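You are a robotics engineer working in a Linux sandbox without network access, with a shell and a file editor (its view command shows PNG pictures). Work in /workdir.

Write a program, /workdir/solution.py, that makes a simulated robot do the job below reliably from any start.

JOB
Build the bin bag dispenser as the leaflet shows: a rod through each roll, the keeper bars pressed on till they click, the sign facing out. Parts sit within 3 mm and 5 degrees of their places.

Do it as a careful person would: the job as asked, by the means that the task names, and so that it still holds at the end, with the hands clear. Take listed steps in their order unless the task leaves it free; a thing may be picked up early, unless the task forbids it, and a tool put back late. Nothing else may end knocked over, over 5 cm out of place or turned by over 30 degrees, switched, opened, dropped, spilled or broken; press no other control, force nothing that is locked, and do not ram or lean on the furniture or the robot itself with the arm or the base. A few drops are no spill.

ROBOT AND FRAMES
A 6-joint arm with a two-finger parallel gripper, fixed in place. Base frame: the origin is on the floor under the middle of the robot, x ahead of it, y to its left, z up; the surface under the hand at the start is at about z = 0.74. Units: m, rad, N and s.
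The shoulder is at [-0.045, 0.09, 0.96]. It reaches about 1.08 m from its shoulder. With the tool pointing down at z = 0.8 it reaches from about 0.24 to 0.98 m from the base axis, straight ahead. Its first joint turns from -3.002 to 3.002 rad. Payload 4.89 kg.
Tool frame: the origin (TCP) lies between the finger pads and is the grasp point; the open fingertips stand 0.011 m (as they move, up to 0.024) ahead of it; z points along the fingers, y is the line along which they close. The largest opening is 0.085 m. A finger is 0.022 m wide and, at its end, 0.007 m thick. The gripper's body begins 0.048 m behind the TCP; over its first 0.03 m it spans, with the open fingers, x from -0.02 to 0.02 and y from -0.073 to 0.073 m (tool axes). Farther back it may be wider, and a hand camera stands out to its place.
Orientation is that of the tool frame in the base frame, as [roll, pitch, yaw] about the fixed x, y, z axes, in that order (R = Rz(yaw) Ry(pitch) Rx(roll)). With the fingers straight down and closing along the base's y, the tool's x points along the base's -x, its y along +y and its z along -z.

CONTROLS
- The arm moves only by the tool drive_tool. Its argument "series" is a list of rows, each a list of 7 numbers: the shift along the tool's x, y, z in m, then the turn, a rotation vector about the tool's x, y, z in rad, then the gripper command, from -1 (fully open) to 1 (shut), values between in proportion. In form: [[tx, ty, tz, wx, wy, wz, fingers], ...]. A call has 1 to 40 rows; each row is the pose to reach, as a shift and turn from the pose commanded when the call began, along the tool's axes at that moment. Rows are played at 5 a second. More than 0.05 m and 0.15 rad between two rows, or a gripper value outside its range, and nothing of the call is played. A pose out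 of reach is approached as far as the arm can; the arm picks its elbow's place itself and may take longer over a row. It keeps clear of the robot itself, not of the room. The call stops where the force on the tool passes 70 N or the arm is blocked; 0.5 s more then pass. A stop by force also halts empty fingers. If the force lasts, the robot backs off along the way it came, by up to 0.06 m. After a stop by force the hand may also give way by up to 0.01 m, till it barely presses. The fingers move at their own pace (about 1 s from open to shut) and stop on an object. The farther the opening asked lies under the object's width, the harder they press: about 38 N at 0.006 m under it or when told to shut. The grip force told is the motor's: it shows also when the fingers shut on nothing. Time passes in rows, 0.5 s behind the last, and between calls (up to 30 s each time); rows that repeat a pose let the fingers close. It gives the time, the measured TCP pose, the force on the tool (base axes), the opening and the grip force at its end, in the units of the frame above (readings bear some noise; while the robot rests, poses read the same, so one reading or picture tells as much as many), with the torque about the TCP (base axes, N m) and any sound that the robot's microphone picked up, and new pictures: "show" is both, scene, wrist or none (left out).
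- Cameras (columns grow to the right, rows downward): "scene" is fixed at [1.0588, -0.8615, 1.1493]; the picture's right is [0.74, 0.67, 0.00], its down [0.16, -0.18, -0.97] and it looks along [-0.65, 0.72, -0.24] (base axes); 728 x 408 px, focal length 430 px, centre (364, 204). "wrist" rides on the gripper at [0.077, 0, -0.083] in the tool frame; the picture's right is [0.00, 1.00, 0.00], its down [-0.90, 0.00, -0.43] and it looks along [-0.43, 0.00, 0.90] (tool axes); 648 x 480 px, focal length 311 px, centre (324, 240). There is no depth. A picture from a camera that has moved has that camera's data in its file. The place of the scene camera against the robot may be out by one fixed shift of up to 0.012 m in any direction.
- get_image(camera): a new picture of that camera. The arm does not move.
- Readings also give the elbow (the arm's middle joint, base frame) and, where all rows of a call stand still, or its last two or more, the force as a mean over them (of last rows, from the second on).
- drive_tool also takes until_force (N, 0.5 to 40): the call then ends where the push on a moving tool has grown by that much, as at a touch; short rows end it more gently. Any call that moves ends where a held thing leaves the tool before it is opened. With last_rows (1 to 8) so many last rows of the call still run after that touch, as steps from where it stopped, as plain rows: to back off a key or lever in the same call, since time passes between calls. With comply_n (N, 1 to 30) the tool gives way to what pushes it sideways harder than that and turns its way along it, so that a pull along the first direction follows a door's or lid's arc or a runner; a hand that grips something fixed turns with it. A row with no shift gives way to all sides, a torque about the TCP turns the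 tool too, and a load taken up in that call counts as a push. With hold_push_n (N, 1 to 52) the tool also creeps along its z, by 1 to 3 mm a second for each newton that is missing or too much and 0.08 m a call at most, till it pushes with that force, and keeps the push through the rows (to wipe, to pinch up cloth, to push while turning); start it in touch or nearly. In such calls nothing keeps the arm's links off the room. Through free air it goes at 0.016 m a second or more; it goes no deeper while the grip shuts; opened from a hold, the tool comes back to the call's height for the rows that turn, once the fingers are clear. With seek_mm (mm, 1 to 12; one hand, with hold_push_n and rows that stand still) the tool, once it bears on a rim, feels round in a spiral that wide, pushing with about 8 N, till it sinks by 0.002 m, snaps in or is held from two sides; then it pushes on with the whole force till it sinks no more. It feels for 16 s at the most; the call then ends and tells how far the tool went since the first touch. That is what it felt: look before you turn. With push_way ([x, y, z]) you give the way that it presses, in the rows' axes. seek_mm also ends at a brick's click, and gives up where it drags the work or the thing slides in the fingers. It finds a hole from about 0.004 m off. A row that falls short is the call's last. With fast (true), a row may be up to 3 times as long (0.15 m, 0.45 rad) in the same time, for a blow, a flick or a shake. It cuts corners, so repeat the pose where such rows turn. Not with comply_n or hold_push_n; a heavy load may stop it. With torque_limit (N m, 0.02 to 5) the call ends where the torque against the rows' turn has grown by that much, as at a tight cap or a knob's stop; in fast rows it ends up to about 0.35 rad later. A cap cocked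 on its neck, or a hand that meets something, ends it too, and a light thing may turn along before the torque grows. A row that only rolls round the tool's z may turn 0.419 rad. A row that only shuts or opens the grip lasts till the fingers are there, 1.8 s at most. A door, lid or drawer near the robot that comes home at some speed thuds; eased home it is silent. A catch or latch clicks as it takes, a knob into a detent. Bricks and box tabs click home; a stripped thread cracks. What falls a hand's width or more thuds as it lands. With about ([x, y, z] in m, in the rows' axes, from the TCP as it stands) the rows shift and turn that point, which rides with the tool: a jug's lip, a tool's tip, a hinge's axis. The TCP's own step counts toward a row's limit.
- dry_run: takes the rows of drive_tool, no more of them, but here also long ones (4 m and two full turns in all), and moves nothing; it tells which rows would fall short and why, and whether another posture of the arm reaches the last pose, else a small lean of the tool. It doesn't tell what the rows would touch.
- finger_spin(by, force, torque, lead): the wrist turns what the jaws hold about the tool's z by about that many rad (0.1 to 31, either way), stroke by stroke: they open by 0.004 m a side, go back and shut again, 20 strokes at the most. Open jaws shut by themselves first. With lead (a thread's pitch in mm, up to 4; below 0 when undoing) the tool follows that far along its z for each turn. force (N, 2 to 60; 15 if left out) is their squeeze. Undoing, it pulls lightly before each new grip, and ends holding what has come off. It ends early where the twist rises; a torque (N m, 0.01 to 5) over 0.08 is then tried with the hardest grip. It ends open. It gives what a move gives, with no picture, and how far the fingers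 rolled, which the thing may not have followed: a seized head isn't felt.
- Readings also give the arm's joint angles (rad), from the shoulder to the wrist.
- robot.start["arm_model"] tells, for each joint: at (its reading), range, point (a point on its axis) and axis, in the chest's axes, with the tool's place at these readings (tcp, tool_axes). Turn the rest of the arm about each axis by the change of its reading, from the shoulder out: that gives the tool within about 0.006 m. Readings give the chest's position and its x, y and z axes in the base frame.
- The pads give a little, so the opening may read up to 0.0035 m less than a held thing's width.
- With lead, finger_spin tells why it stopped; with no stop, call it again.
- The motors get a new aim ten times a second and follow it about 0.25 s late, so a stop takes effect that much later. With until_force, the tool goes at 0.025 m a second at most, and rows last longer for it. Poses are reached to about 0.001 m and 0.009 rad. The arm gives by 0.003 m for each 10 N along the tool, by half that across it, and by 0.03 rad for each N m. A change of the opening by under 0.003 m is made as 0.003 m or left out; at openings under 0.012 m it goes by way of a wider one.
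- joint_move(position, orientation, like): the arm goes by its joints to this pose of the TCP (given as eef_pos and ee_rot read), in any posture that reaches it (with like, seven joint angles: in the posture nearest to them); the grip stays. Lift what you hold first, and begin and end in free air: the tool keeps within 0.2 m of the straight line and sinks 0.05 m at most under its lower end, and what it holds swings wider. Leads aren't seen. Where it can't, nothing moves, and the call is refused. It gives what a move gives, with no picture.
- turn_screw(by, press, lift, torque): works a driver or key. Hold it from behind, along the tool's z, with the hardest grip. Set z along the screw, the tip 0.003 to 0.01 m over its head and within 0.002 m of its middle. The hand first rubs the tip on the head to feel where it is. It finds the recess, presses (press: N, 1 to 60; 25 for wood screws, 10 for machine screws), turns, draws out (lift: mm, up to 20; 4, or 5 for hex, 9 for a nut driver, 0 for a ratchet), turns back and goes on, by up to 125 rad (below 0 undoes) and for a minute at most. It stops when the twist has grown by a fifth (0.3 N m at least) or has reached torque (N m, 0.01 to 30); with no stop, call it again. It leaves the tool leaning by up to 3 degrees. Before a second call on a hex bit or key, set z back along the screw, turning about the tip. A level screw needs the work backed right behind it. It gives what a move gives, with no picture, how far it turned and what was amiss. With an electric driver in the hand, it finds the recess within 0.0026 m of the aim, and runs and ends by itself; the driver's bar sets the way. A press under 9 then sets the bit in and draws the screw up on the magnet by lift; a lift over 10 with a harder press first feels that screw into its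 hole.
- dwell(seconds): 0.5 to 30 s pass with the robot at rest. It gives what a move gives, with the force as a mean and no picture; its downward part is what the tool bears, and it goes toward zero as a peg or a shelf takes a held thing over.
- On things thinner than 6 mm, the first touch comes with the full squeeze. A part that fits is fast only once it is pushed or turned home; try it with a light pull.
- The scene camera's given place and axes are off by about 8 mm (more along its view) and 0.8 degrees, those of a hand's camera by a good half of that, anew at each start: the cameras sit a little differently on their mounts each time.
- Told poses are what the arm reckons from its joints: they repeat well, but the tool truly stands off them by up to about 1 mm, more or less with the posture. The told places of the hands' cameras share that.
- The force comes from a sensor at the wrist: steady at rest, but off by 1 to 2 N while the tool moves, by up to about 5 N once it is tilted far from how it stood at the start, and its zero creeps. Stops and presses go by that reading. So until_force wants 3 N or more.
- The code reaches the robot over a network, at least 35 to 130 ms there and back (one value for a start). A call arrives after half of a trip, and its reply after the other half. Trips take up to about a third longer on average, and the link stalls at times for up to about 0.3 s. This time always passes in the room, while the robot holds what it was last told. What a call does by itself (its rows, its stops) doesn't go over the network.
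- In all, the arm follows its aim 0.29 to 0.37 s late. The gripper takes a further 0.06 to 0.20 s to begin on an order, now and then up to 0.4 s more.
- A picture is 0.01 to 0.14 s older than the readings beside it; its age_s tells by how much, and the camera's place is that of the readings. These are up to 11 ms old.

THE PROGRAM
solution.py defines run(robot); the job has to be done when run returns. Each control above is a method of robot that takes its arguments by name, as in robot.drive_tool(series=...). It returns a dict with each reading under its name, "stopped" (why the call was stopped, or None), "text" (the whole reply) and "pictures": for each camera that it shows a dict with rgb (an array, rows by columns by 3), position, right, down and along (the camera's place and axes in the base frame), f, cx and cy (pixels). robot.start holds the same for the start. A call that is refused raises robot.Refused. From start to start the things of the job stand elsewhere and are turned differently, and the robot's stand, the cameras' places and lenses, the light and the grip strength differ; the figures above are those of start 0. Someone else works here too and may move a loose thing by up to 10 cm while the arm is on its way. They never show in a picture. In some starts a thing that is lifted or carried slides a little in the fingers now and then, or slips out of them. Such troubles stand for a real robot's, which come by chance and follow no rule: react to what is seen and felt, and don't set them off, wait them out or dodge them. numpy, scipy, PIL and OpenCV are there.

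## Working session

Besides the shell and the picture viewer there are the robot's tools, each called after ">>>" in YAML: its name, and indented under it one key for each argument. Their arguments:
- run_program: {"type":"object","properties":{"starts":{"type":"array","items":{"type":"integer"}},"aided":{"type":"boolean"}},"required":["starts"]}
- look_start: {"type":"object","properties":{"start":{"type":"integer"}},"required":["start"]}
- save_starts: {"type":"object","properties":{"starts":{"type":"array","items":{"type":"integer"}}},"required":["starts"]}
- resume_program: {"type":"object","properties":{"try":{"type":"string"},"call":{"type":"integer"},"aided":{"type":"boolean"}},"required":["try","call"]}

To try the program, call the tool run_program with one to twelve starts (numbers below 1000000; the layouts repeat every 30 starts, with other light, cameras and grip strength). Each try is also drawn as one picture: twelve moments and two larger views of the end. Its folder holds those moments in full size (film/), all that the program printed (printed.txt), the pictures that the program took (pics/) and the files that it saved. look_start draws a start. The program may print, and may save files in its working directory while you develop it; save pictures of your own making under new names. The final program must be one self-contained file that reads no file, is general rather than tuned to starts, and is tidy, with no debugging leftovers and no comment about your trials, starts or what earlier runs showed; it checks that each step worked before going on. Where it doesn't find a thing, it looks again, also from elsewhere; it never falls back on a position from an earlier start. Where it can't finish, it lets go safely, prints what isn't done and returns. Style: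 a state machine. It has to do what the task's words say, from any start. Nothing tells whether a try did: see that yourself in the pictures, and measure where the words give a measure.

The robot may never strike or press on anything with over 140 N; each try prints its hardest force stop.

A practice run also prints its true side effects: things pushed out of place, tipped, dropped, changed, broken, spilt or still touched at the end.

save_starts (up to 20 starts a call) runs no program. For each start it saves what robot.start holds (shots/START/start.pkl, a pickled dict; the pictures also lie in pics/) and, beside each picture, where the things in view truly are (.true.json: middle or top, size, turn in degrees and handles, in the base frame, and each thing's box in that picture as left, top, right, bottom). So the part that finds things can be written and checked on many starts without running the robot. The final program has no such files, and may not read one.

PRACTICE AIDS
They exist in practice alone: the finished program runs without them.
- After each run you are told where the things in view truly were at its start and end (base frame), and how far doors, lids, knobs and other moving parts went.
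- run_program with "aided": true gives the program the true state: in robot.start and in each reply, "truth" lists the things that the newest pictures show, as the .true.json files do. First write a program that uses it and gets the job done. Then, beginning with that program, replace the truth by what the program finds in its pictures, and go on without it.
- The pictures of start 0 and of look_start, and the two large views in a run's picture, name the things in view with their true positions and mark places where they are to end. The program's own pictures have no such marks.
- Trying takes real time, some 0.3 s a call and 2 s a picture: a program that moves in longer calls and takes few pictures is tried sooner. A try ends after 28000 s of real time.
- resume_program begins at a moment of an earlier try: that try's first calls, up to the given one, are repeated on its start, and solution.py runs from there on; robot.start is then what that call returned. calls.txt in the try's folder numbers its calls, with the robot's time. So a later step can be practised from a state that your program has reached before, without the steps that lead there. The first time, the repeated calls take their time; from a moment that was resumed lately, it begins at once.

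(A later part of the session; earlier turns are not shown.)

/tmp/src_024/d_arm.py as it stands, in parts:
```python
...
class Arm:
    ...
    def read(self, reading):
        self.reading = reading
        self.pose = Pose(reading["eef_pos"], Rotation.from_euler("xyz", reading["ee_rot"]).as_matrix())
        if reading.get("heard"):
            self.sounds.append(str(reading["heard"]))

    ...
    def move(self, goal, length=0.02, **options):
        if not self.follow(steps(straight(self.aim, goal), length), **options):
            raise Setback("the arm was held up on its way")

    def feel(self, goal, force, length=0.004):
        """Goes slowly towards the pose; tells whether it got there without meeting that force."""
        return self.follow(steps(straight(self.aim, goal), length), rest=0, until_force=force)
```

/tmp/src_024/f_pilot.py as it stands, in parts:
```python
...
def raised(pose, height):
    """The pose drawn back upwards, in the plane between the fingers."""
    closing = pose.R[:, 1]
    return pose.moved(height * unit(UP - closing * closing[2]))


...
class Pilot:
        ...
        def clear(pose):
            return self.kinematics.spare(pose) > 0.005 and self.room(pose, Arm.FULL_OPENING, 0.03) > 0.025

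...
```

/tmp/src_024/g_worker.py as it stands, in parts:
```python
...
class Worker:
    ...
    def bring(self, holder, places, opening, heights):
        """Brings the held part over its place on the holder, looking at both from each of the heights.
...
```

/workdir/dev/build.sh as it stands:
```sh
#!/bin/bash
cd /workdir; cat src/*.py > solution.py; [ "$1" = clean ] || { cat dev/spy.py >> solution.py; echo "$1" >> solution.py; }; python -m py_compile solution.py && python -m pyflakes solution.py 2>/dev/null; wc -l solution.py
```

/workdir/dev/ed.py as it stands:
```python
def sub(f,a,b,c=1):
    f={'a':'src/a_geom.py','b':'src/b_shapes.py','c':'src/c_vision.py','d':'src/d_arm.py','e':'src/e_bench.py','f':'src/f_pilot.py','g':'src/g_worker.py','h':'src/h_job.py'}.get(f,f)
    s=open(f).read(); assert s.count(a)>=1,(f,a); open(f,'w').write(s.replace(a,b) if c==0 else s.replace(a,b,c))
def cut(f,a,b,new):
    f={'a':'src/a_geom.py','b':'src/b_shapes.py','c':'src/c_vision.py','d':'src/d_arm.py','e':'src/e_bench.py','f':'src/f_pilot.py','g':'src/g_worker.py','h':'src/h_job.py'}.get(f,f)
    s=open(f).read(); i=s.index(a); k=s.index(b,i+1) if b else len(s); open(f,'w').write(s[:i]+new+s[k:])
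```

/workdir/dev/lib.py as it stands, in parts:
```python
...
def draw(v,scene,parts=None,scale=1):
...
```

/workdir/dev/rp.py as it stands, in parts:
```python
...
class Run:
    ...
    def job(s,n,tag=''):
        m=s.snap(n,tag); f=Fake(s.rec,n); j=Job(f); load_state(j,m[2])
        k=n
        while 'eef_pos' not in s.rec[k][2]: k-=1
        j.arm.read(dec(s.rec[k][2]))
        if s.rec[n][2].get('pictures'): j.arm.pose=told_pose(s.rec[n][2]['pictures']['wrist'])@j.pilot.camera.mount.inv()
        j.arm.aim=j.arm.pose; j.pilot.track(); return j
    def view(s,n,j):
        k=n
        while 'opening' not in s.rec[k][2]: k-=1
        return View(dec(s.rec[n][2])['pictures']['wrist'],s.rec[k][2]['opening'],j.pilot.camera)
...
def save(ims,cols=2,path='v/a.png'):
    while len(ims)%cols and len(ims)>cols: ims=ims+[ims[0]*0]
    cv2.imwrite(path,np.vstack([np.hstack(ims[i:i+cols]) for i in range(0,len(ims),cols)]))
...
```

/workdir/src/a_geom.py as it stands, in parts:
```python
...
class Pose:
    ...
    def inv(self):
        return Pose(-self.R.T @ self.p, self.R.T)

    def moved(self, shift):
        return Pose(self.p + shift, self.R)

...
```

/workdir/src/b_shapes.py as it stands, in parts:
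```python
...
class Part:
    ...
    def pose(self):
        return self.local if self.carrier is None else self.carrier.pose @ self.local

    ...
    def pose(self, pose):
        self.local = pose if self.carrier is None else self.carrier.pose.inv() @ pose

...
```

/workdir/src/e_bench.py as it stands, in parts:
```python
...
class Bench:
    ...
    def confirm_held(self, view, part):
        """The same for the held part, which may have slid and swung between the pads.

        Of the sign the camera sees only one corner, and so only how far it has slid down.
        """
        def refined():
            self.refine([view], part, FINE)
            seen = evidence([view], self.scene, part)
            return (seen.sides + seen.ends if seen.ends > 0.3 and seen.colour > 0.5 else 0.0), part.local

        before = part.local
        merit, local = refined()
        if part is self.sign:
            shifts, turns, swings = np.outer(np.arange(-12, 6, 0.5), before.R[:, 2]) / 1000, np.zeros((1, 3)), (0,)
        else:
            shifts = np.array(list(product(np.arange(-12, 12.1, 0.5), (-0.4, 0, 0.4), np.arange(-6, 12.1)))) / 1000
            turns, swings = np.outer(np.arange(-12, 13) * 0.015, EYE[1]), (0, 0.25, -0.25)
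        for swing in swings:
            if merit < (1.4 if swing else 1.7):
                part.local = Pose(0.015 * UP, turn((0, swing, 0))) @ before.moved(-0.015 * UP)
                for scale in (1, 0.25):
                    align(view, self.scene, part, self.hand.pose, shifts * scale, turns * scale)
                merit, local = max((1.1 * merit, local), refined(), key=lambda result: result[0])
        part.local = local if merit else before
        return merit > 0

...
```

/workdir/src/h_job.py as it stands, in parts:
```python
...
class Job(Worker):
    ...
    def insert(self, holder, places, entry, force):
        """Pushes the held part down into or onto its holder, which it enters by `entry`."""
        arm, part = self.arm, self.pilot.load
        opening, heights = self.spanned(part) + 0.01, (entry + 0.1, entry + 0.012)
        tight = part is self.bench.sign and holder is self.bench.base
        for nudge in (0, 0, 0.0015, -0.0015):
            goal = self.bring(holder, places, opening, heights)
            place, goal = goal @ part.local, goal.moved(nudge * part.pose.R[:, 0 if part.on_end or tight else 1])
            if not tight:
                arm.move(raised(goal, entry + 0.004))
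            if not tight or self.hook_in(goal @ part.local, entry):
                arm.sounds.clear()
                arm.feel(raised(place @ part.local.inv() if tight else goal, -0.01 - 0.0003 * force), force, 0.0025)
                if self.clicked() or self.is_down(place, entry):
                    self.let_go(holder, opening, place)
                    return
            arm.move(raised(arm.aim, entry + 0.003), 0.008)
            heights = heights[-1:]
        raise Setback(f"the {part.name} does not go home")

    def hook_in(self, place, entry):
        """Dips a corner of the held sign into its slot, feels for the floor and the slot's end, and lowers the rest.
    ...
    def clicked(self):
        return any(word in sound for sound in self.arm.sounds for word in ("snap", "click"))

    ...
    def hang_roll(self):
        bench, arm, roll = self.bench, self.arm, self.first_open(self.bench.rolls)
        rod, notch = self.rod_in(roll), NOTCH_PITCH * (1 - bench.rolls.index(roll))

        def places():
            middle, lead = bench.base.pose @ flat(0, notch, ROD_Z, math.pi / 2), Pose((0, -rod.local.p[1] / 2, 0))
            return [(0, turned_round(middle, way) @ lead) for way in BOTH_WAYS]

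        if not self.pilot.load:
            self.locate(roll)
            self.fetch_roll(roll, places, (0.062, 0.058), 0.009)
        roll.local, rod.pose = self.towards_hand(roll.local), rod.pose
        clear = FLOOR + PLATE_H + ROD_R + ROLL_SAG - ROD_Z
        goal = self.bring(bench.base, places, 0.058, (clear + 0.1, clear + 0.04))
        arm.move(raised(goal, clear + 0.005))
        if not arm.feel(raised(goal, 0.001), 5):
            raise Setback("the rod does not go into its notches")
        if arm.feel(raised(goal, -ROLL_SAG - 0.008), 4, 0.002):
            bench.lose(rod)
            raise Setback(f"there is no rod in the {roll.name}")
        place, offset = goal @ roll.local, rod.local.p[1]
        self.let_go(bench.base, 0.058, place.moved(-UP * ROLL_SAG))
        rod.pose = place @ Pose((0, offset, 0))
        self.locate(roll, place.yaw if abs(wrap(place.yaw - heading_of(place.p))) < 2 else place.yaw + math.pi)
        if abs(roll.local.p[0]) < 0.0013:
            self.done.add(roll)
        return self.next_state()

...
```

```bash
cd /workdir; cat > /tmp/e1.py <<'E'
exec(open('dev/ed.py').read())
cut('h','            goal = self.bring(holder, places, opening, heights)\n            place, goal','                if self.clicked() or self.is_down','''            place = self.bring(holder, places, opening, heights) @ part.local
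            aim = place.moved(nudge * part.pose.R[:, 0 if part.on_end or tight else 1])
            if not tight:
                arm.move(raised(aim @ part.local.inv(), entry + 0.004))
            if not tight or self.hook_in(aim, entry):
                arm.sounds.clear()
                arm.feel(raised(aim @ part.local.inv(), -0.01 - 0.0003 * force), force, 0.0025)
''')
sub('e','''                merit, local = max((1.1 * merit, local), refined(), key=lambda result: result[0])
''','''                if (other := refined())[0] > 1.1 * merit:
                    merit, local = other
''')
E
python /tmp/e1.py; dev/build.sh; for s in 8 9 16; do echo "-- $s"; awk '/^== HANG/{p=1} /^== (LAY|KEEPER)/{p=0} p' runs/024_start$s/log.txt | grep -E "^==|load#|one#.*base|seen#.*roll" | sed -E 's/\[[0-9., ]*\] err/err/; s/pitch.*err/err/; s/ tilt.*//' | cut -c1-110 | head -42; done
```

```text
2418 solution.py
-- 8
== HANG 146 t 295.5 cpu 73
  seen#148 blue roll True 100/99/97 err [0.2, -0.4, -0.9]
  load#156 blue roll 77/54/91 [1.2, -0.1, 9.0] err [0.3, 0.1, 2.0]
  load#158 blue roll 83/46/93 [1.1, 0.1, 8.9] err [-0.0, 0.1, 1.4]
  one#158 base True err [0.2, -1.1, -0.7]
  load#160 blue roll 87/46/93 [1.1, 0.1, 9.0] err [-0.4, -0.3, 1.6]
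  one#160 base True err [-0.3, -1.6, -0.7]
  seen#168 blue roll True 96/77/95 err [-0.2, 0.1, -1.2]
== HANG 168 t 357.3 cpu 99
  seen#170 blue roll True 95/81/96 err [-0.3, -0.2, -1.2]
  one#172 base True err [-0.3, -0.6, -0.7]
  load#178 blue roll 94/53/94 [1.5, 0.1, 9.8] err [-0.0, -0.5, 1.8]
  load#180 blue roll 77/44/93 [1.4, 0.1, 9.6] err [-0.3, 0.0, 2.1]
  one#180 base True err [-0.0, -1.1, -0.7]
  load#182 blue roll 85/52/93 [1.4, 0.1, 9.7] err [-0.4, 0.1, 1.7]
  one#182 base True err [-0.1, -1.2, -0.7]
  seen#190 blue roll True 95/73/96 err [-0.4, -0.0, -1.2]
== HANG 190 t 412.5 cpu 123
  seen#192 blue roll True 97/75/96 err [-0.4, 0.2, -1.2]
  one#194 base True err [-0.1, -0.7, -0.7]
  load#200 blue roll 72/48/94 [1.6, 0.2, 9.5] err [-0.2, 0.1, 0.8]
  load#202 blue roll 82/46/93 [1.8, 0.2, 9.6] err [0.0, -0.0, 0.9]
  one#202 base True err [0.3, -0.9, -0.7]
  load#204 blue roll 80/53/93 [1.6, 0.1, 9.2] err [0.2, 0.2, 1.6]
  one#204 base True err [-0.1, -1.3, -0.7]
  seen#212 blue roll True 97/74/97 err [0.4, 0.3, -1.2]
== HANG 277 t 623.0 cpu 181
  seen#279 green roll True 100/94/99 err [0.5, -0.5, -0.9]
  load#287 green roll 82/54/96 [1.4, -0.1, 10.1] err [-0.2, -0.7, 0.7]
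  load#289 green roll 84/40/97 [1.2, -0.0, 9.1] err [0.2, 0.5, 2.4]
  one#289 base True err [-0.0, -0.9, -0.7]
  load#291 green roll 88/59/97 [1.4, 0.0, 9.7] err [-0.1, 0.5, 1.3]
  one#291 base True err [-0.3, -0.7, -0.7]
  seen#299 green roll True 94/56/99 err [0.1, -0.3, -1.2]
== HANG 379 t 864.3 cpu 241
  seen#381 black roll True 100/100/84 err [-0.5, 0.2, -0.9]
  load#389 black roll 79/63/88 [1.4, 0.0, 10.1] err [-0.2, 0.1, 1.1]
  load#391 black roll 100/62/84 [1.4, -0.1, 9.7] err [0.4, -0.2, 2.0]
  one#391 base True err [-0.2, -0.4, -0.7]
  load#393 black roll 83/66/86 [1.4, -0.1, 10.1] err [-0.0, 0.5, 1.4]
  one#393 base True err [-0.2, -0.4, -0.7]
  seen#401 black roll True 76/39/79 err [0.2, -0.4, -1.2]
-- 9
== HANG 124 t 276.3 cpu 71
  seen#126 blue roll True 100/100/95 err [-0.2, -0.0, 0.2]
  load#134 blue roll 82/47/90 [-0.2, -0.1, 11.1] err [0.1, 0.5, 1.9]
  load#136 blue roll 91/46/92 [-0.1, -0.0, 11.3] err [-0.0, 0.3, 0.9]
  one#136 base True err [-0.3, 1.2, 0.4]
  load#138 blue roll 85/44/93 [-0.1, 0.0, 11.4] err [0.3, 0.5, 1.6]
  one#138 base True err [-0.3, 1.2, 0.4]
  seen#146 blue roll True 68/78/97 err [-0.8, 0.1, -0.1]
== HANG 202 t 469.0 cpu 120
  seen#204 green roll True 97/96/99 err [-0.2, -0.1, 0.2]
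  load#212 green roll 65/46/96 [-0.4, 0.1, 11.4] err [0.2, -0.6, 0.1]
  load#214 green roll 89/46/97 [-0.4, 0.2, 10.9] err [0.3, 1.2, 1.4]
  one#214 base True err [-0.4, 1.1, 0.4]
  load#216 green roll 68/41/98 [-0.1, 0.3, 11.9] err [0.0, 0.8, 0.7]
  one#216 base True err [-0.3, 0.7, 0.4]
  seen#224 green roll True 87/61/99 err [0.4, 0.5, -0.1]
== HANG 280 t 667.3 cpu 176
  seen#282 black roll True 90/100/86 err [-0.3, 0.3, 0.2]
  load#290 black roll 81/61/86 [0.1, 0.2, 11.5] err [-0.5, -0.4, 0.6]
  load#292 black roll 95/67/90 [0.2, 0.1, 11.3] err [0.0, -0.1, 1.1]
  one#292 base True err [-0.5, 0.5, 0.4]
  load#294 black roll 87/63/92 [0.2, 0.2, 11.4] err [0.3, -0.4, 1.7]
  one#294 base True err [0.3, 2.0, 0.4]
  seen#302 black roll True 58/42/82 err [0.4, -0.6, -0.1]
-- 16
== HANG 133 t 283.7 cpu 75
  seen#135 blue roll True 100/96/96 err [0.6, 0.7, 0.5]
  load#143 blue roll 62/56/93 [0.1, -0.1, 11.7] err [0.4, -0.5, 0.9]
  load#145 blue roll 80/71/93 [0.7, 0.0, 10.7] err [0.2, -1.5, 1.6]
  one#145 base True err [1.7, 0.8, 0.7]
  load#147 blue roll 80/62/93 [0.8, 0.0, 10.6] err [0.4, -1.6, 2.2]
  one#147 base True err [1.7, 0.5, 0.7]
  seen#155 blue roll True 91/89/97 err [0.1, -0.7, 0.2]
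== HANG 220 t 475.4 cpu 108
  seen#222 green roll True 100/91/99 err [1.0, 0.2, 0.5]
  load#230 green roll 90/50/98 [-0.3, -0.2, 11.9] err [0.6, -0.6, 0.5]
  load#232 green roll 90/60/97 [0.4, -0.0, 10.6] err [0.0, -2.4, 1.2]
  one#232 base True err [1.8, 0.5, 0.7]
  load#234 green roll 84/67/97 [0.2, 0.1, 10.4] err [-0.4, -1.4, 2.0]
  one#234 base True err [1.4, 0.6, 0.7]
  seen#242 green roll True 92/69/99 err [-0.0, -1.1, 1.2]
== HANG 298 t 641.9 cpu 139
  seen#300 black roll True 100/100/86 err [0.7, 0.4, 0.5]
  load#308 black roll 70/61/87 [0.4, 0.0, 10.7] err [0.4, -0.3, 1.5]
  load#310 black roll 86/68/85 [0.4, -0.1, 10.2] err [-0.4, -0.2, 2.7]
  one#310 base True err [1.2, 0.2, 0.7]
  load#312 black roll 77/69/83 [0.4, -0.1, 9.6] err [-0.1, -0.5, 2.8]
  one#312 base True err [0.3, 0.7, 0.7]
  seen#320 black roll True 71/47/77 err [-0.3, 0.9, 0.2]
```

```bash
cd /workdir; cat > /tmp/e1.py <<'E'
exec(open('dev/ed.py').read())
sub('h','if abs(roll.local.p[0]) < 0.0013:','if abs(roll.local.p[0]) < 0.0017:')
E
python /tmp/e1.py; dev/build.sh; grep -n "slipped" -B8 -A14 runs/024_start15/log.txt | cut -c1-150 | sed 's/STOP stopped in row \([0-9]*\).*/TOUCH \1/'; rm -rf /tmp/src_025; cp -r src /tmp/src_025
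```

```text
2418 solution.py
62-  seen#48 side plate True 98/100/94 err [-0.1, -0.6, 0.9] tilt 0
63-    .49 t=107.8 7r  [0.6651, 0.213, 0.8754] F[0.0, 0.4, 0.3] o=0.0224
64-  one#50 plate rack True [0.92, 0.94, 0.96] err [0.1, -0.5, 0.9] tilt 0
65-    .51 t=109.8 4r  [0.6651, 0.2132, 0.8453] F[0.1, 0.3, 0.3] o=0.0224
66-    .52 t=112.1 8r 7 [0.6654, 0.2131, 0.8154] F[0.2, -0.3, 0.5] o=0.0224
67-    .53 t=113.3 1r  [0.6653, 0.2132, 0.8153] F[-0.4, -0.2, 0.4] o=0.006
68-    .54 t=114.6 3r  [0.6653, 0.2132, 0.8449] F[0.1, -0.3, -0.9] o=0.006
69-    .55 t=115.9 4r  [0.6656, 0.2134, 0.8751] F[-0.7, 0.7, -0.3] o=0.0 TOUCH 4
70:!! the part has slipped out of the fingers
71-    .56 t=117.0 1r  [0.6656, 0.2134, 0.8751] F[-0.4, 0.6, -0.4] o=0.0099
72-    .57 t=118.4 3r  [0.6654, 0.2135, 0.905] F[-0.5, -0.4, -0.8] o=0.0099
73-    .58 t=119.9 4r  [0.6649, 0.2134, 0.9352] F[0.1, -0.1, -0.6] o=0.0099
74-    .59 t=123.9 16r  [0.6574, 0.3219, 1.0689] F[0.0, 0.5, -0.5] o=0.0848
75-    .61 t=127.8 14r  [0.6061, 0.2076, 1.0691] F[-0.8, 0.6, 0.2] o=0.0848
76-    .63 t=131.4 14r  [0.7161, 0.1476, 1.0687] F[-0.1, -0.4, 0.8] o=0.0848
77-    .65 t=139.6 36r  [0.7429, 0.2518, 1.0681] F[0.6, -1.4, 0.0] o=0.0848
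78-  fallen#66 side plate True plate rack [0.693 0.236 0.78 ] [-0. -0.  1.] err [0.4, -1.0, 0.9] tilt 0
79-== PLATE 66 t 139.6 cpu 50
80-    .67 t=152.1 24r  [0.7514, 0.2569, 1.0255] F[0.5, -0.1, 0.1] o=0.0848
81-  seen#68 plate rack True 100/100/92 err [-0.1, -0.5, 0.9] tilt 0
82-  seen#68 side plate True 94/100/89 err [0.2, -0.8, 0.9] tilt 0
83-    .69 t=154.6 7r  [0.6654, 0.2129, 0.8758] F[-0.3, 0.1, 0.5] o=0.022
84-  one#70 plate rack True [0.93, 0.92, 0.96] err [-0.3, -0.7, 0.9] tilt 0
```

>>> run_program:
  starts: [16,13,14,17,18,19,20,21]
  aided: true

```text
start 16: the program ran to its end; ended at 751 s after 387 calls; force stops 0; side effects: none; picture: runs/025_start16/film.png
truly, at the start (base frame, m): dispenser base middle [0.501, 0.469, 0.752], turned -46.0 degrees; side plate middle [0.633, 0.357, 0.779], turned -45.0 degrees; side plate middle [0.665, 0.325, 0.779], turned -45.0 degrees; rod middle [0.297, 0.695, 0.76], turned -42.0 degrees; black bag roll middle [0.205, 0.793, 0.822], turned 122.0 degrees; rod middle [0.327, 0.668, 0.76], turned -42.0 degrees; green bag roll middle [0.296, 0.879, 0.822], turned -61.0 degrees; rod middle [0.356, 0.641, 0.76], turned -42.0 degrees; blue bag roll middle [0.108, 0.719, 0.822], turned 122.0 degrees; colour sign middle [0.697, 0.293, 0.764], turned -135.0 degrees; keeper bar middle [0.793, 0.15, 0.748], turned 129.0 degrees; keeper bar middle [0.841, 0.326, 0.748], turned -62.0 degrees; rod rest middle [0.328, 0.667, 0.751], turned 48.0 degrees
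truly, at the end (base frame, m): dispenser base middle [0.501, 0.469, 0.752], turned -46.0 degrees; side plate middle [0.574, 0.407, 0.781], turned -46.0 degrees; side plate middle [0.443, 0.544, 0.781], turned -46.0 degrees; rod middle [0.457, 0.425, 0.796], turned 44.0 degrees; black bag roll middle [0.458, 0.426, 0.792], turned -136.0 degrees; rod middle [0.56, 0.525, 0.796], turned 44.0 degrees; green bag roll middle [0.509, 0.475, 0.792], turned 44.0 degrees; rod middle [0.508, 0.475, 0.796], turned 44.0 degrees; blue bag roll middle [0.561, 0.526, 0.792], turned -136.0 degrees; colour sign middle [0.419, 0.39, 0.766], turned -46.0 degrees; keeper bar middle [0.574, 0.407, 0.815], turned 134.0 degrees; keeper bar middle [0.443, 0.544, 0.815], turned -46.0 degrees; dispenser leaflet middle [0.71, 0.637, 0.873], turned -51.0 degrees; plate rack middle [0.666, 0.324, 0.75], turned -45.0 degrees
The dispenser is built.

start 13: the program ran to its end; ended at 1209 s after 594 calls; force stops 0; side effects: none; picture: runs/025_start13/film.png
truly, at the start (base frame, m): dispenser base middle [0.465, 0.446, 0.752], turned 47.0 degrees; side plate middle [0.613, 0.32, 0.779], turned -42.0 degrees; side plate middle [0.647, 0.29, 0.779], turned -42.0 degrees; rod middle [0.332, 0.668, 0.76], turned -51.0 degrees; black bag roll middle [0.262, 0.711, 0.822], turned 47.0 degrees; rod middle [0.357, 0.637, 0.76], turned -51.0 degrees; green bag roll middle [0.205, 0.659, 0.822], turned -32.0 degrees; rod middle [0.382, 0.606, 0.76], turned -51.0 degrees; blue bag roll middle [0.334, 0.798, 0.822], turned 60.0 degrees; colour sign middle [0.68, 0.26, 0.764], turned -132.0 degrees; keeper bar middle [0.767, 0.275, 0.748], turned -45.0 degrees; keeper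 bar middle [0.75, 0.177, 0.748], turned -39.0 degrees; plate rack middle [0.647, 0.29, 0.75], turned -42.0 degrees
truly, at the end (base frame, m): dispenser base middle [0.465, 0.446, 0.752], turned 47.0 degrees; side plate middle [0.523, 0.522, 0.781], turned 47.0 degrees; side plate middle [0.392, 0.384, 0.781], turned 47.0 degrees; rod middle [0.459, 0.454, 0.796], turned 137.0 degrees; black bag roll middle [0.511, 0.405, 0.792], turned 137.0 degrees; rod middle [0.405, 0.503, 0.796], turned -43.0 degrees; green bag roll middle [0.458, 0.454, 0.792], turned 137.0 degrees; rod middle [0.511, 0.405, 0.796], turned -43.0 degrees; blue bag roll middle [0.406, 0.504, 0.792], turned 137.0 degrees; colour sign middle [0.548, 0.369, 0.766], turned 47.0 degrees; keeper bar middle [0.392, 0.384, 0.815], turned -133.0 degrees; keeper bar middle [0.523, 0.522, 0.815], turned -133.0 degrees; dispenser leaflet middle [0.699, 0.672, 0.873], turned -44.0 degrees; rod rest middle [0.357, 0.637, 0.751], turned 39.0 degrees; plate rack middle [0.646, 0.291, 0.75], turned -42.0 degrees
Setback while trying to stand a side plate in its channel: the part has slipped out of the fingers.
Setback while trying to stand a side plate in its channel: the part has slipped out of the fingers.
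Setback while trying to press a keeper bar on: the keeper bar does not go home.
The dispenser is built.

start 14: the program ran to its end; ended at 535 s after 296 calls; force stops 0; side effects: none; picture: runs/025_start14/film.png
truly, at the start (base frame, m): dispenser base middle [0.485, 0.381, 0.752], turned -135.0 degrees; side plate middle [0.631, 0.293, 0.779], turned -48.0 degrees; side plate middle [0.661, 0.259, 0.779], turned -48.0 degrees; rod middle [0.308, 0.559, 0.76], turned -43.0 degrees; black bag roll middle [0.341, 0.729, 0.822], turned 174.0 degrees; rod middle [0.337, 0.531, 0.76], turned -43.0 degrees; green bag roll middle [0.204, 0.705, 0.822], turned 134.0 degrees; rod middle [0.366, 0.504, 0.76], turned -43.0 degrees; blue bag roll middle [0.164, 0.582, 0.822], turned -92.0 degrees; colour sign middle [0.691, 0.226, 0.764], turned -138.0 degrees; keeper bar middle [0.846, 0.136, 0.748], turned -36.0 degrees; keeper bar middle [0.716, 0.156, 0.748], turned 144.0 degrees; plate rack middle [0.661, 0.259, 0.75], turned -48.0 degrees
truly, at the end (base frame, m): dispenser base middle [0.485, 0.38, 0.752], turned -135.0 degrees; side plate middle [0.559, 0.441, 0.781], turned 45.0 degrees; side plate middle [0.661, 0.259, 0.779], turned -48.0 degrees; rod middle [0.308, 0.559, 0.76], turned -43.0 degrees; black bag roll middle [0.341, 0.729, 0.822], turned 174.0 degrees; rod middle [0.337, 0.531, 0.76], turned -43.0 degrees; green bag roll middle [0.204, 0.705, 0.822], turned 134.0 degrees; rod middle [0.366, 0.504, 0.76], turned -43.0 degrees; blue bag roll middle [0.164, 0.582, 0.822], turned -92.0 degrees; colour sign middle [0.691, 0.226, 0.764], turned -138.0 degrees; keeper bar middle [0.846, 0.136, 0.748], turned -36.0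 degrees; keeper bar middle [0.716, 0.156, 0.748], turned 144.0 degrees; dispenser leaflet middle [0.691, 0.558, 0.873], turned -46.0 degrees; plate rack middle [0.661, 0.259, 0.75], turned -48.0 degrees; rod rest middle [0.338, 0.53, 0.751], turned 47.0 degrees
Setback while trying to stand a side plate in its channel: the side plate does not go home.
Setback while trying to stand a side plate in its channel: the side plate does not go home.
Setback while trying to stand a side plate in its channel: the side plate does not go home.
Setback while trying to stand a side plate in its channel: the side plate does not go home.
Setback while trying to stand a side plate in its channel: the side plate does not go home.
Setback while trying to stand a side plate in its channel: the side plate does not go home.
Not done: side plate, side plate, blue roll, green roll, black roll, keeper bar, keeper bar, sign.

start 17: the program ran to its end; ended at 350 s after 178 calls; force stops 0; side effects: none; picture: runs/025_start17/film.png
truly, at the start (base frame, m): dispenser base middle [0.439, 0.502, 0.752], turned -48.0 degrees; side plate middle [0.626, 0.43, 0.779], turned -59.0 degrees; side plate middle [0.649, 0.392, 0.779], turned -59.0 degrees; rod middle [0.274, 0.689, 0.76], turned -57.0 degrees; black bag roll middle [0.178, 0.782, 0.822], turned 141.0 degrees; rod middle [0.295, 0.655, 0.76], turned -57.0 degrees; green bag roll middle [0.315, 0.917, 0.822], turned 152.0 degrees; rod middle [0.317, 0.621, 0.76], turned -57.0 degrees; blue bag roll middle [0.124, 0.674, 0.822], turned 114.0 degrees; colour sign middle [0.672, 0.353, 0.764], turned -149.0 degrees; keeper bar middle [0.741, 0.316, 0.748], turned -38.0 degrees; keeper bar middle [0.709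, 0.186, 0.748], turned -34.0 degrees
truly, at the end (base frame, m): dispenser base middle [0.439, 0.502, 0.752], turned -48.0 degrees; side plate middle [0.51, 0.438, 0.781], turned -48.0 degrees; side plate middle [0.383, 0.579, 0.781], turned -48.0 degrees; rod middle [0.274, 0.689, 0.76], turned -57.0 degrees; black bag roll middle [0.178, 0.782, 0.822], turned 141.0 degrees; rod middle [0.616, 0.398, 0.778], turned -59.0 degrees; green bag roll middle [0.315, 0.917, 0.822], turned 152.0 degrees; rod middle [0.317, 0.621, 0.76], turned -57.0 degrees; blue bag roll middle [0.62, 0.4, 0.782], turned 121.0 degrees; colour sign middle [0.672, 0.353, 0.764], turned -149.0 degrees; keeper bar middle [0.741, 0.316, 0.748], turned -38.0 degrees; keeper bar middle [0.709, 0.186, 0.748], turned -34.0 degrees; plate rack middle [0.649, 0.392, 0.75], turned -59.0 degrees
Setback while trying to push the rod through the roll: the rod does not slide through the blue roll.
Setback while trying to push the rod through the roll: the rod does not slide through the blue roll.
Setback while trying to push the rod through the roll: the rod does not slide through the blue roll.
Setback while trying to push the rod through the roll: the rod does not slide through the blue roll.
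Setback while trying to push the rod through the roll: the rod does not slide through the blue roll.
Setback while trying to push the rod through the roll: the rod does not slide through the blue roll.
Setback while trying to push the rod through the roll: the rod does not slide through the blue roll.
Not done: blue roll, green roll, black roll, keeper bar, keeper bar, sign.

start 18: the program ran to its end; ended at 918 s after 430 calls; force stops 0; side effects: none; picture: runs/025_start18/film.png
truly, at the start (base frame, m): dispenser base middle [0.602, 0.404, 0.752], turned -49.0 degrees; side plate middle [0.728, 0.296, 0.779], turned -40.0 degrees; side plate middle [0.763, 0.268, 0.779], turned -40.0 degrees; rod middle [0.378, 0.534, 0.76], turned -36.0 degrees; black bag roll middle [0.255, 0.562, 0.822], turned -139.0 degrees; rod middle [0.41, 0.511, 0.76], turned -36.0 degrees; green bag roll middle [0.247, 0.692, 0.822], turned 142.0 degrees; rod middle [0.443, 0.487, 0.76], turned -36.0 degrees; blue bag roll middle [0.472, 0.74, 0.822], turned -6.0 degrees; colour sign middle [0.797, 0.239, 0.764], turned -130.0 degrees; keeper bar middle [0.825, 0.179, 0.748], turned -45.0 degrees; keeper bar middle [0.796, 0.092, 0.748], turned -48.0 degrees; rod rest middle [0.411, 0.51, 0.751], turned 54.0 degrees; plate rack middle [0.763, 0.268, 0.75], turned -40.0 degrees
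truly, at the end (base frame, m): dispenser base middle [0.602, 0.404, 0.752], turned -49.0 degrees; side plate middle [0.673, 0.339, 0.781], turned -49.0 degrees; side plate middle [0.547, 0.482, 0.781], turned -49.0 degrees; rod middle [0.609, 0.411, 0.796], turned 41.0 degrees; black bag roll middle [0.556, 0.364, 0.792], turned -139.0 degrees; rod middle [0.664, 0.46, 0.796], turned 41.0 degrees; green bag roll middle [0.609, 0.412, 0.792], turned -139.0 degrees; rod middle [0.556, 0.364, 0.796], turned 41.0 degrees; blue bag roll middle [0.663, 0.46, 0.792], turned -139.0 degrees; colour sign middle [0.517, 0.329, 0.766], turned -49.0 degrees; keeper bar middle [0.673, 0.339, 0.815], turned 132.0 degrees; keeper bar middle [0.547, 0.482, 0.815], turned 131.0 degrees; dispenser leaflet middle [0.801, 0.564, 0.873], turned -47.0 degrees; plate rack middle [0.761, 0.269, 0.75], turned -39.0 degrees; rod rest middle [0.411, 0.51, 0.751], turned 54.0 degrees
Setback while trying to thread a rod into the roll: the rod missed the bore.
Setback while trying to thread a rod into the roll: the green roll is not where it was.
The dispenser is built.

start 19: the program ran to its end; ended at 1196 s after 599 calls; force stops 0; side effects: none; picture: runs/025_start19/film.png
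truly, at the start (base frame, m): dispenser base middle [0.561, 0.488, 0.752], turned -45.0 degrees; side plate middle [0.695, 0.381, 0.779], turned -51.0 degrees; side plate middle [0.723, 0.347, 0.779], turned -51.0 degrees; rod middle [0.374, 0.682, 0.76], turned -51.0 degrees; black bag roll middle [0.478, 0.857, 0.822], turned 40.0 degrees; rod middle [0.399, 0.651, 0.76], turned -51.0 degrees; green bag roll middle [0.274, 0.694, 0.822], turned -73.0 degrees; rod middle [0.425, 0.62, 0.76], turned -51.0 degrees; blue bag roll middle [0.197, 0.624, 0.822], turned -98.0 degrees; colour sign middle [0.752, 0.312, 0.764], turned -141.0 degrees; keeper bar middle [0.792, 0.231, 0.748], turned -45.0 degrees; keeper bar middle [0.865, 0.202, 0.748], turned 119.0 degrees; plate rack middle [0.723, 0.347, 0.75], turned -51.0 degrees
truly, at the end (base frame, m): dispenser base middle [0.561, 0.488, 0.752], turned -45.0 degrees; side plate middle [0.635, 0.428, 0.781], turned -45.0 degrees; side plate middle [0.5, 0.562, 0.781], turned -45.0 degrees; rod middle [0.517, 0.444, 0.796], turned 45.0 degrees; black bag roll middle [0.517, 0.445, 0.792], turned -135.0 degrees; rod middle [0.618, 0.546, 0.796], turned 45.0 degrees; green bag roll middle [0.568, 0.495, 0.792], turned 45.0 degrees; rod middle [0.567, 0.495, 0.796], turned 45.0 degrees; blue bag roll middle [0.618, 0.546, 0.792], turned 45.0 degrees; colour sign middle [0.758, 0.318, 0.764], turned -141.0 degrees; keeper bar middle [0.635, 0.428, 0.815], turned -45.0 degrees; keeper bar middle [0.5, 0.562, 0.815], turned -45.0 degrees; plate rack middle [0.723, 0.347, 0.75], turned -51.0 degrees; dispenser leaflet middle [0.747, 0.648, 0.873], turned -45.0 degrees
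Setback while trying to lay a roll in the rack: the blue roll sits askew in the fingers.
Setback while trying to stand the sign in its slot: the sign sits askew in the fingers.
Setback while trying to stand the sign in its slot: the sign sits askew in the fingers.
Setback while trying to stand the sign in its slot: the sign sits askew in the fingers.
Setback while trying to stand the sign in its slot: the sign sits askew in the fingers.
Setback while trying to stand the sign in its slot: the sign sits askew in the fingers.
Setback while trying to stand the sign in its slot: the sign sits askew in the fingers.
Setback while trying to stand the sign in its slot: the sign sits askew in the fingers.
Not done: sign.

start 20: the program ran to its end; ended at 812 s after 385 calls; force stops 0; side effects: none; picture: runs/025_start20/film.png
truly, at the start (base frame, m): dispenser base middle [0.403, 0.398, 0.752], turned -48.0 degrees; side plate middle [0.469, 0.208, 0.779], turned -55.0 degrees; side plate middle [0.495, 0.172, 0.779], turned -55.0 degrees; rod middle [0.191, 0.553, 0.76], turned -31.0 degrees; black bag roll middle [0.388, 0.725, 0.822], turned 33.0 degrees; rod middle [0.225, 0.532, 0.76], turned -31.0 degrees; green bag roll middle [0.269, 0.801, 0.822], turned 70.0 degrees; rod middle [0.259, 0.512, 0.76], turned -31.0 degrees; blue bag roll middle [0.06, 0.592, 0.822], turned 54.0 degrees; colour sign middle [0.521, 0.135, 0.764], turned -145.0 degrees; keeper bar middle [0.625, 0.144, 0.748], turned -51.0 degrees; keeper bar middle [0.733, 0.15, 0.748], turned -56.0 degrees; plate rack middle [0.495, 0.172, 0.75], turned -55.0 degrees
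truly, at the end (base frame, m): dispenser base middle [0.404, 0.398, 0.752], turned -48.0 degrees; side plate middle [0.474, 0.334, 0.781], turned -48.0 degrees; side plate middle [0.347, 0.476, 0.781], turned -48.0 degrees; rod middle [0.193, 0.554, 0.76], turned -32.0 degrees; black bag roll middle [0.498, 0.203, 0.782], turned -55.0 degrees; rod middle [0.465, 0.453, 0.796], turned 42.0 degrees; green bag roll middle [0.41, 0.406, 0.791], turned -138.0 degrees; rod middle [0.411, 0.405, 0.796], turned 42.0 degrees; blue bag roll middle [0.464, 0.454, 0.792], turned -139.0 degrees; colour sign middle [0.52, 0.136, 0.764], turned -145.0 degrees; keeper bar middle [0.625, 0.144, 0.748], turned -51.0 degrees; keeper bar middle [0.733, 0.15, 0.748], turned -56.0 degrees; rod rest middle [0.228, 0.533, 0.751], turned 58.0 degrees; slide clicker middle [-0.018, 0.689, 0.749], turned -49.0 degrees; notepad middle [0.078, 0.778, 0.75], turned -35.0 degrees
Setback while trying to thread a rod into the roll: there is no room to thread the rod.
Setback while trying to thread a rod into the roll: there is no room to thread the rod.
Setback while trying to thread a rod into the roll: there is no room to thread the rod.
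Setback while trying to thread a rod into the roll: there is no room to thread the rod.
Setback while trying to thread a rod into the roll: there is no room to thread the rod.
Setback while trying to thread a rod into the roll: there is no room to thread the rod.
Setback while trying to thread a rod into the roll: there is no room to thread the rod.
Not done: black roll, keeper bar, keeper bar, sign.

start 21: the program ran to its end; ended at 1437 s after 634 calls; force stops 0; side effects: none; picture: runs/025_start21/film.png
truly, at the start (base frame, m): dispenser base middle [0.496, 0.55, 0.752], turned 139.0 degrees; side plate middle [0.622, 0.424, 0.779], turned -30.0 degrees; side plate middle [0.661, 0.401, 0.779], turned -30.0 degrees; rod middle [0.323, 0.736, 0.76], turned -46.0 degrees; black bag roll middle [0.122, 0.707, 0.822], turned -141.0 degrees; rod middle [0.35, 0.707, 0.76], turned -46.0 degrees; green bag roll middle [0.306, 0.875, 0.822], turned -159.0 degrees; rod middle [0.378, 0.678, 0.76], turned -46.0 degrees; blue bag roll middle [0.201, 0.756, 0.822], turned 101.0 degrees; colour sign middle [0.7, 0.379, 0.764], turned -120.0 degrees; keeper bar middle [0.783, 0.356, 0.748], turned -43.0 degrees; keeper bar middle [0.738, 0.237, 0.748], turned -39.0 degrees
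truly, at the end (base frame, m): dispenser base middle [0.496, 0.551, 0.752], turned 139.0 degrees; side plate middle [0.418, 0.606, 0.781], turned -41.0 degrees; side plate middle [0.561, 0.481, 0.781], turned -41.0 degrees; black bag roll middle [0.538, 0.597, 0.792], turned -131.0 degrees; green bag roll middle [0.49, 0.543, 0.792], turned -131.0 degrees; blue bag roll middle [0.443, 0.488, 0.792], turned 49.0 degrees; keeper bar middle [0.562, 0.481, 0.815], turned 139.0 degrees; keeper bar middle [0.418, 0.606, 0.815], turned 139.0 degrees; brush roller middle [0.976, -0.078, 0.765], turned 45.0 degrees
Setback while trying to lay a roll in the rack: the arm was held up on its way.
Setback while trying to press a keeper bar on: the fingers met something on the way down to the keeper bar.
Setback while trying to press a keeper bar on: no longer in its place: keeper bar.
Setback while trying to stand the sign in its slot: the part has slipped out of the fingers.
Setback while trying to stand the sign in its slot: the sign has not been found.
Setback while trying to stand the sign in its slot: the sign has not been found.
Setback while trying to stand the sign in its slot: the sign has not been found.
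Setback while trying to stand the sign in its slot: the sign has not been found.
Setback while trying to stand the sign in its slot: the sign has not been found.
Setback while trying to stand the sign in its slot: the sign has not been found.
Not done: sign.
```

```bash
cd /workdir; grep -h VERDICT runs/025_*/log.txt; ALL=1 dev/lg 25_14 30 62 | cut -c1-140; echo; ALL=1 dev/lg 25_17 113 126 | cut -c1-140
```

```text
VERDICT 11 side 0.6, side 1.1, rod 1.8(1.8), black 1.4(1.4), rod 1.1(0.8), green 1.2(1.1), rod 1.4(1.4), blue 2.3(2.2), colour 0.8, keeper 1.1, keeper 0.6
VERDICT 11 side 0.9, side 207.7, rod 193.1(-1.4), black 322.6(-145.0), rod 153.7(-2.1), green 440.6(-31.1), rod 115.6(-3.5), blue 460.6(84.1), colour 370.4, keeper 423.3, keeper 331.3
VERDICT 11 side 0.6, side 0.8, rod 1.1(1.1), black 1.6(1.1), rod 1.0(0.7), green 1.2(1.2), rod 1.0(0.5), blue 1.0(0.7), colour 0.2, keeper 0.6, keeper 0.8
VERDICT 11 side 0.1, side 0.3, rod 252.1(-249.4), black 387.9(-382.7), rod 197.6(195.7), green 430.0(-391.4), rod 175.1(-170.1), blue 197.8(196.9), colour 325.9, keeper 269.7, keeper 328.1
VERDICT 11 side 1.1, side 0.3, rod 0.7(-0.7), black 1.0(0.0), rod 2.2(-1.6), green 1.5(-1.4), rod 1.0(0.0), blue 2.4(-2.2), colour 1.1, keeper 1.1, keeper 0.3
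VERDICT 11 side 0.3, side 0.9, rod 0.2(-0.0), black 0.9(-0.7), rod 1.0(-0.7), green 0.1(-0.0), rod 1.1(-0.7), blue 1.0(-0.7), colour 291.7, keeper 0.3, keeper 0.9
VERDICT 11 side 1.0, side 1.1, rod 259.8(-257.1), black 208.1(207.8), rod 0.1(-0.1), green 2.2(-1.9), rod 0.5(-0.5), blue 1.5(-1.5), colour 273.5, keeper 251.2, keeper 324.0
VERDICT 7 side 0.3, side 0.2, black 1.5(-1.5), green 0.7(-0.7), blue 1.4(-1.3), keeper 0.9, keeper 0.3
    .30 t=79.4 8r 7 [0.6045, 0.2687, 0.8148] F[-1.2, 0.0, 0.0] o=0.0225
    .31 t=80.8 1r  [0.6045, 0.2687, 0.8147] F[-1.1, -0.2, 0.3] o=0.006
    .32 t=82.1 3r  [0.6041, 0.2688, 0.8447] F[-0.7, -0.5, -1.1] o=0.006
    .33 t=83.7 4r  [0.6042, 0.2686, 0.875] F[-0.3, -0.1, -1.3] o=0.006
  load#34 side plate 96/83/88 [-36.4, -0.1, 35.5] pitch -0.0 slope -0.0 err [-0.0, -0.6, 0.5] tilt 0
    .35 t=87.5 14r  [0.5819, 0.4182, 0.9326] F[0.5, 0.4, -0.9] o=0.006
  load#36 side plate 100/55/97 [-36.3, -0.2, 35.6] pitch 0.1 slope -0.3 err [-1.2, -0.5, 0.0] tilt 0
  one#36 base True [0.69, 0.64, 0.68] err [-0.9, -17.1, 0.1] tilt 0
    .37 t=90.2 5r  [0.5821, 0.4169, 0.8448] F[-0.8, -0.3, -0.9] o=0.006
  load#38 side plate 69/69/98 [-36.2, -0.2, 35.7] pitch 0.1 slope -0.3 err [-0.7, 0.1, -0.2] tilt 0
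  one#38 base True [0.89, 0.67, 0.62] err [-0.8, -16.8, 0.1] tilt 0
    .39 t=93.0 3r  [0.5816, 0.4172, 0.8367] F[-0.8, 0.4, -0.6] o=0.006
    .40 t=95.8 14r 14 [0.5829, 0.4175, 0.8213] F[0.3, 0.2, 1.3] o=0.006 TOUCH 11
  load#41 side plate 72/72/99 [-36.8, -0.2, 33.4] pitch -3.2 slope 3.9 err [-0.7, -1.2, -0.5] tilt 5
    .42 t=98.2 5r  [0.5812, 0.4167, 0.8402] F[-0.2, 0.1, -1.4] o=0.006
    .43 t=99.6 3r  [0.5813, 0.4187, 0.845] F[-1.0, -0.1, -1.3] o=0.006
  load#44 side plate 63/63/97 [-36.9, -0.2, 33.3] pitch -3.3 slope 0.1 err [-0.2, -1.1, -0.3] tilt 1
  one#44 base True [0.89, 0.53, 0.63] err [-1.2, -17.1, 0.1] tilt 0
    .45 t=102.6 3r  [0.5804, 0.4179, 0.8363] F[-0.5, -0.2, -0.7] o=0.006
    .46 t=105.4 14r 14 [0.5818, 0.4176, 0.8211] F[-0.9, 0.5, 0.5] o=0.006 TOUCH 11
  load#47 side plate 66/66/97 [-37.7, -0.2, 31.0] pitch -6.8 slope 4.1 err [-0.3, -1.0, -0.6] tilt 5
    .48 t=108.5 5r  [0.5807, 0.4187, 0.8397] F[-0.3, -0.4, -1.3] o=0.006
    .49 t=109.9 3r  [0.5795, 0.4185, 0.8438] F[-0.8, -0.6, -1.4] o=0.006
  load#50 side plate 93/80/94 [-37.6, 0.5, 30.9] pitch -6.7 slope -0.2 err [-1.4, -0.5, -0.2] tilt 0
  one#50 base True [0.84, 0.53, 0.64] err [-1.1, -17.0, 0.1] tilt 0
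    .51 t=111.9 3r  [0.5792, 0.4205, 0.8359] F[-0.2, 0.2, -0.5] o=0.006
    .52 t=114.7 14r 14 [0.5805, 0.4202, 0.8207] F[-0.1, -0.6, 1.8] o=0.006 TOUCH 11
  load#53 side plate 73/73/94 [-38.4, 0.5, 28.3] pitch -10.6 slope 4.1 err [-1.9, -0.6, -0.6] tilt 5
    .54 t=116.9 5r  [0.5799, 0.4201, 0.8392] F[0.0, -0.4, -1.8] o=0.006
    .55 t=118.3 3r  [0.5792, 0.4204, 0.8434] F[-0.5, -0.1, -1.3] o=0.006
  load#56 side plate 80/76/92 [-38.4, 0.2, 28.2] pitch -10.7 slope -0.1 err [-0.7, -0.9, -0.1] tilt 0
  one#56 base True [0.81, 0.47, 0.72] err [-1.1, -17.0, 0.1] tilt 0
    .57 t=120.3 3r  [0.5805, 0.4186, 0.8364] F[-0.4, -0.5, -0.9] o=0.006
    .58 t=123.1 14r 14 [0.5827, 0.417, 0.8194] F[3.1, -1.1, 0.6] o=0.006 TOUCH 11
  load#59 side plate 75/86/92 [-38.7, 0.1, 25.8] pitch -13.7 slope 3.1 err [-0.7, -0.4, -0.9] tilt 4
    .60 t=125.4 5r  [0.5806, 0.419, 0.8385] F[-0.1, -0.2, -1.8] o=0.006
!! the side plate does not go home
    .61 t=126.8 3r  [0.5808, 0.419, 0.8679] F[-0.5, -0.7, -1.9] o=0.006
    .62 t=128.4 4r  [0.5804, 0.419, 0.8986] F[-0.5, -0.2, -1.4] o=0.006
== PLATE 63 t 128.4 cpu 41

    .113 t=231.2 4r  [0.5209, 0.3565, 0.8539] F[-1.6, 0.7, 0.4] o=0.0216
== CENTRE 113 t 231.2 cpu 51
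    .114 t=234.5 12r  [0.6733, 0.4334, 1.0278] F[-0.8, 0.1, 0.2] o=0.0853
  seen#115 plate rack True 98/97/78 err [-0.7, 0.1, 0.0] tilt 0
  seen#115 blue roll True 98/99/97 err [-0.4, 0.2, -0.2] tilt 90
    .116 t=238.5 14r  [0.4321, 0.288, 0.8315] F[-0.5, 0.0, 0.8] o=0.0
    .117 t=241.2 10r 4 [0.4321, 0.2888, 0.7913] F[-0.8, 0.1, 0.6] o=0.0
    .118 t=246.2 21r 8 [0.5043, 0.3319, 0.791] F[-1.4, 0.5, 0.4] o=0.0
  seen#119 blue roll False 0/0/0 err [-0.4, 0.2, -0.2] tilt 90
  seen#119 blue roll False 0/0/0 err [-0.4, 0.2, -0.2] tilt 90
!! the rod does not slide through the blue roll
    .120 t=247.5 1r  [0.5043, 0.3319, 0.7911] F[-0.9, 0.2, 0.2] o=0.0101
    .121 t=248.9 3r  [0.5044, 0.3319, 0.8211] F[-0.1, 0.1, -0.3] o=0.0101
    .122 t=250.4 4r  [0.5044, 0.3319, 0.8517] F[-0.5, 0.5, 0.2] o=0.0101
== CENTRE 122 t 250.4 cpu 52
    .123 t=253.5 11r  [0.6736, 0.4348, 1.0275] F[-0.9, -0.5, 0.5] o=0.085
  seen#124 plate rack True 94/100/80 err [0.2, -0.6, 0.0] tilt 0
  seen#124 blue roll True 100/100/97 err [-0.4, 0.1, -0.2] tilt 90
    .125 t=257.1 12r  [0.4822, 0.3191, 0.8318] F[-0.3, 0.1, 0.9] o=0.0
    .126 t=260.0 11r 4 [0.4827, 0.3189, 0.7919] F[-0.7, 0.5, 0.6] o=0.0
```

```bash
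cd /workdir; dev/lg 25_14 0 29 | cut -c1-140; cat > /tmp/t1.py <<'E'
exec(open('dev/rp.py').read())
r=Run('25_14'); ns=[n for n,(k,kw,m) in enumerate(r.rec[:26]) if m.get('pictures')]
print(ns)
ims=[]
for n in ns[-4:]:
    j=r.job(27); ims.append(draw(r.view(n,j),j.bench.scene,scale=1))
save(ims,2)
E
python /tmp/t1.py
```

```text
== SURVEY 0 t 0 cpu 0
  find#16 base True 47/36/74 [0.49  0.369 0.752]
  cal [ 0.   4.5 -6.6] [ 5.  -7.1 -3.9] 0.7405
  seen#24 base True 81/50/82 err [-0.4, -17.0, 0.5] tilt 0
  seen#24 base True 86/40/90 err [-0.4, -17.0, 0.5] tilt 0
  seen#24 base True 83/46/90 err [-0.4, -17.0, 0.5] tilt 0
  seen#24 base True 83/50/89 err [-0.4, -17.0, 0.5] tilt 0
  find#24 plate rack True 87/73/84 [0.661 0.259 0.751]
  find#24 rod rest True 64/45/74 [0.337 0.53  0.752]
  find#24 leaflet True 86/89/72 [0.678 0.546 0.873]
  find#24 blue roll True 83/94/80 [0.163 0.582 0.823]
  find#24 green roll True 78/82/88 [0.204 0.705 0.823]
  find#24 black roll True 86/98/86 [0.341 0.728 0.823]
  find#24 keeper bar True 100/100/87 [0.846 0.135 0.749]
  find#24 keeper bar True 100/99/85 [0.716 0.155 0.749]
  cal [-0.2  4.3 -5.9] [ 4.9 -6.1 -4.4] 0.7401
== PLATE 24 t 40.5 cpu 32
  seen#26 plate rack True 73/72/91 err [0.2, 0.4, 0.1] tilt 0
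  seen#26 side plate True 79/100/92 err [0.5, -0.3, 0.1] tilt 0
  one#28 plate rack True [0.75, 0.72, 0.88] err [0.0, 0.4, 0.1] tilt 0
[0, 2, 4, 6, 8, 10, 12, 14, 16, 18, 20, 22, 24]
```

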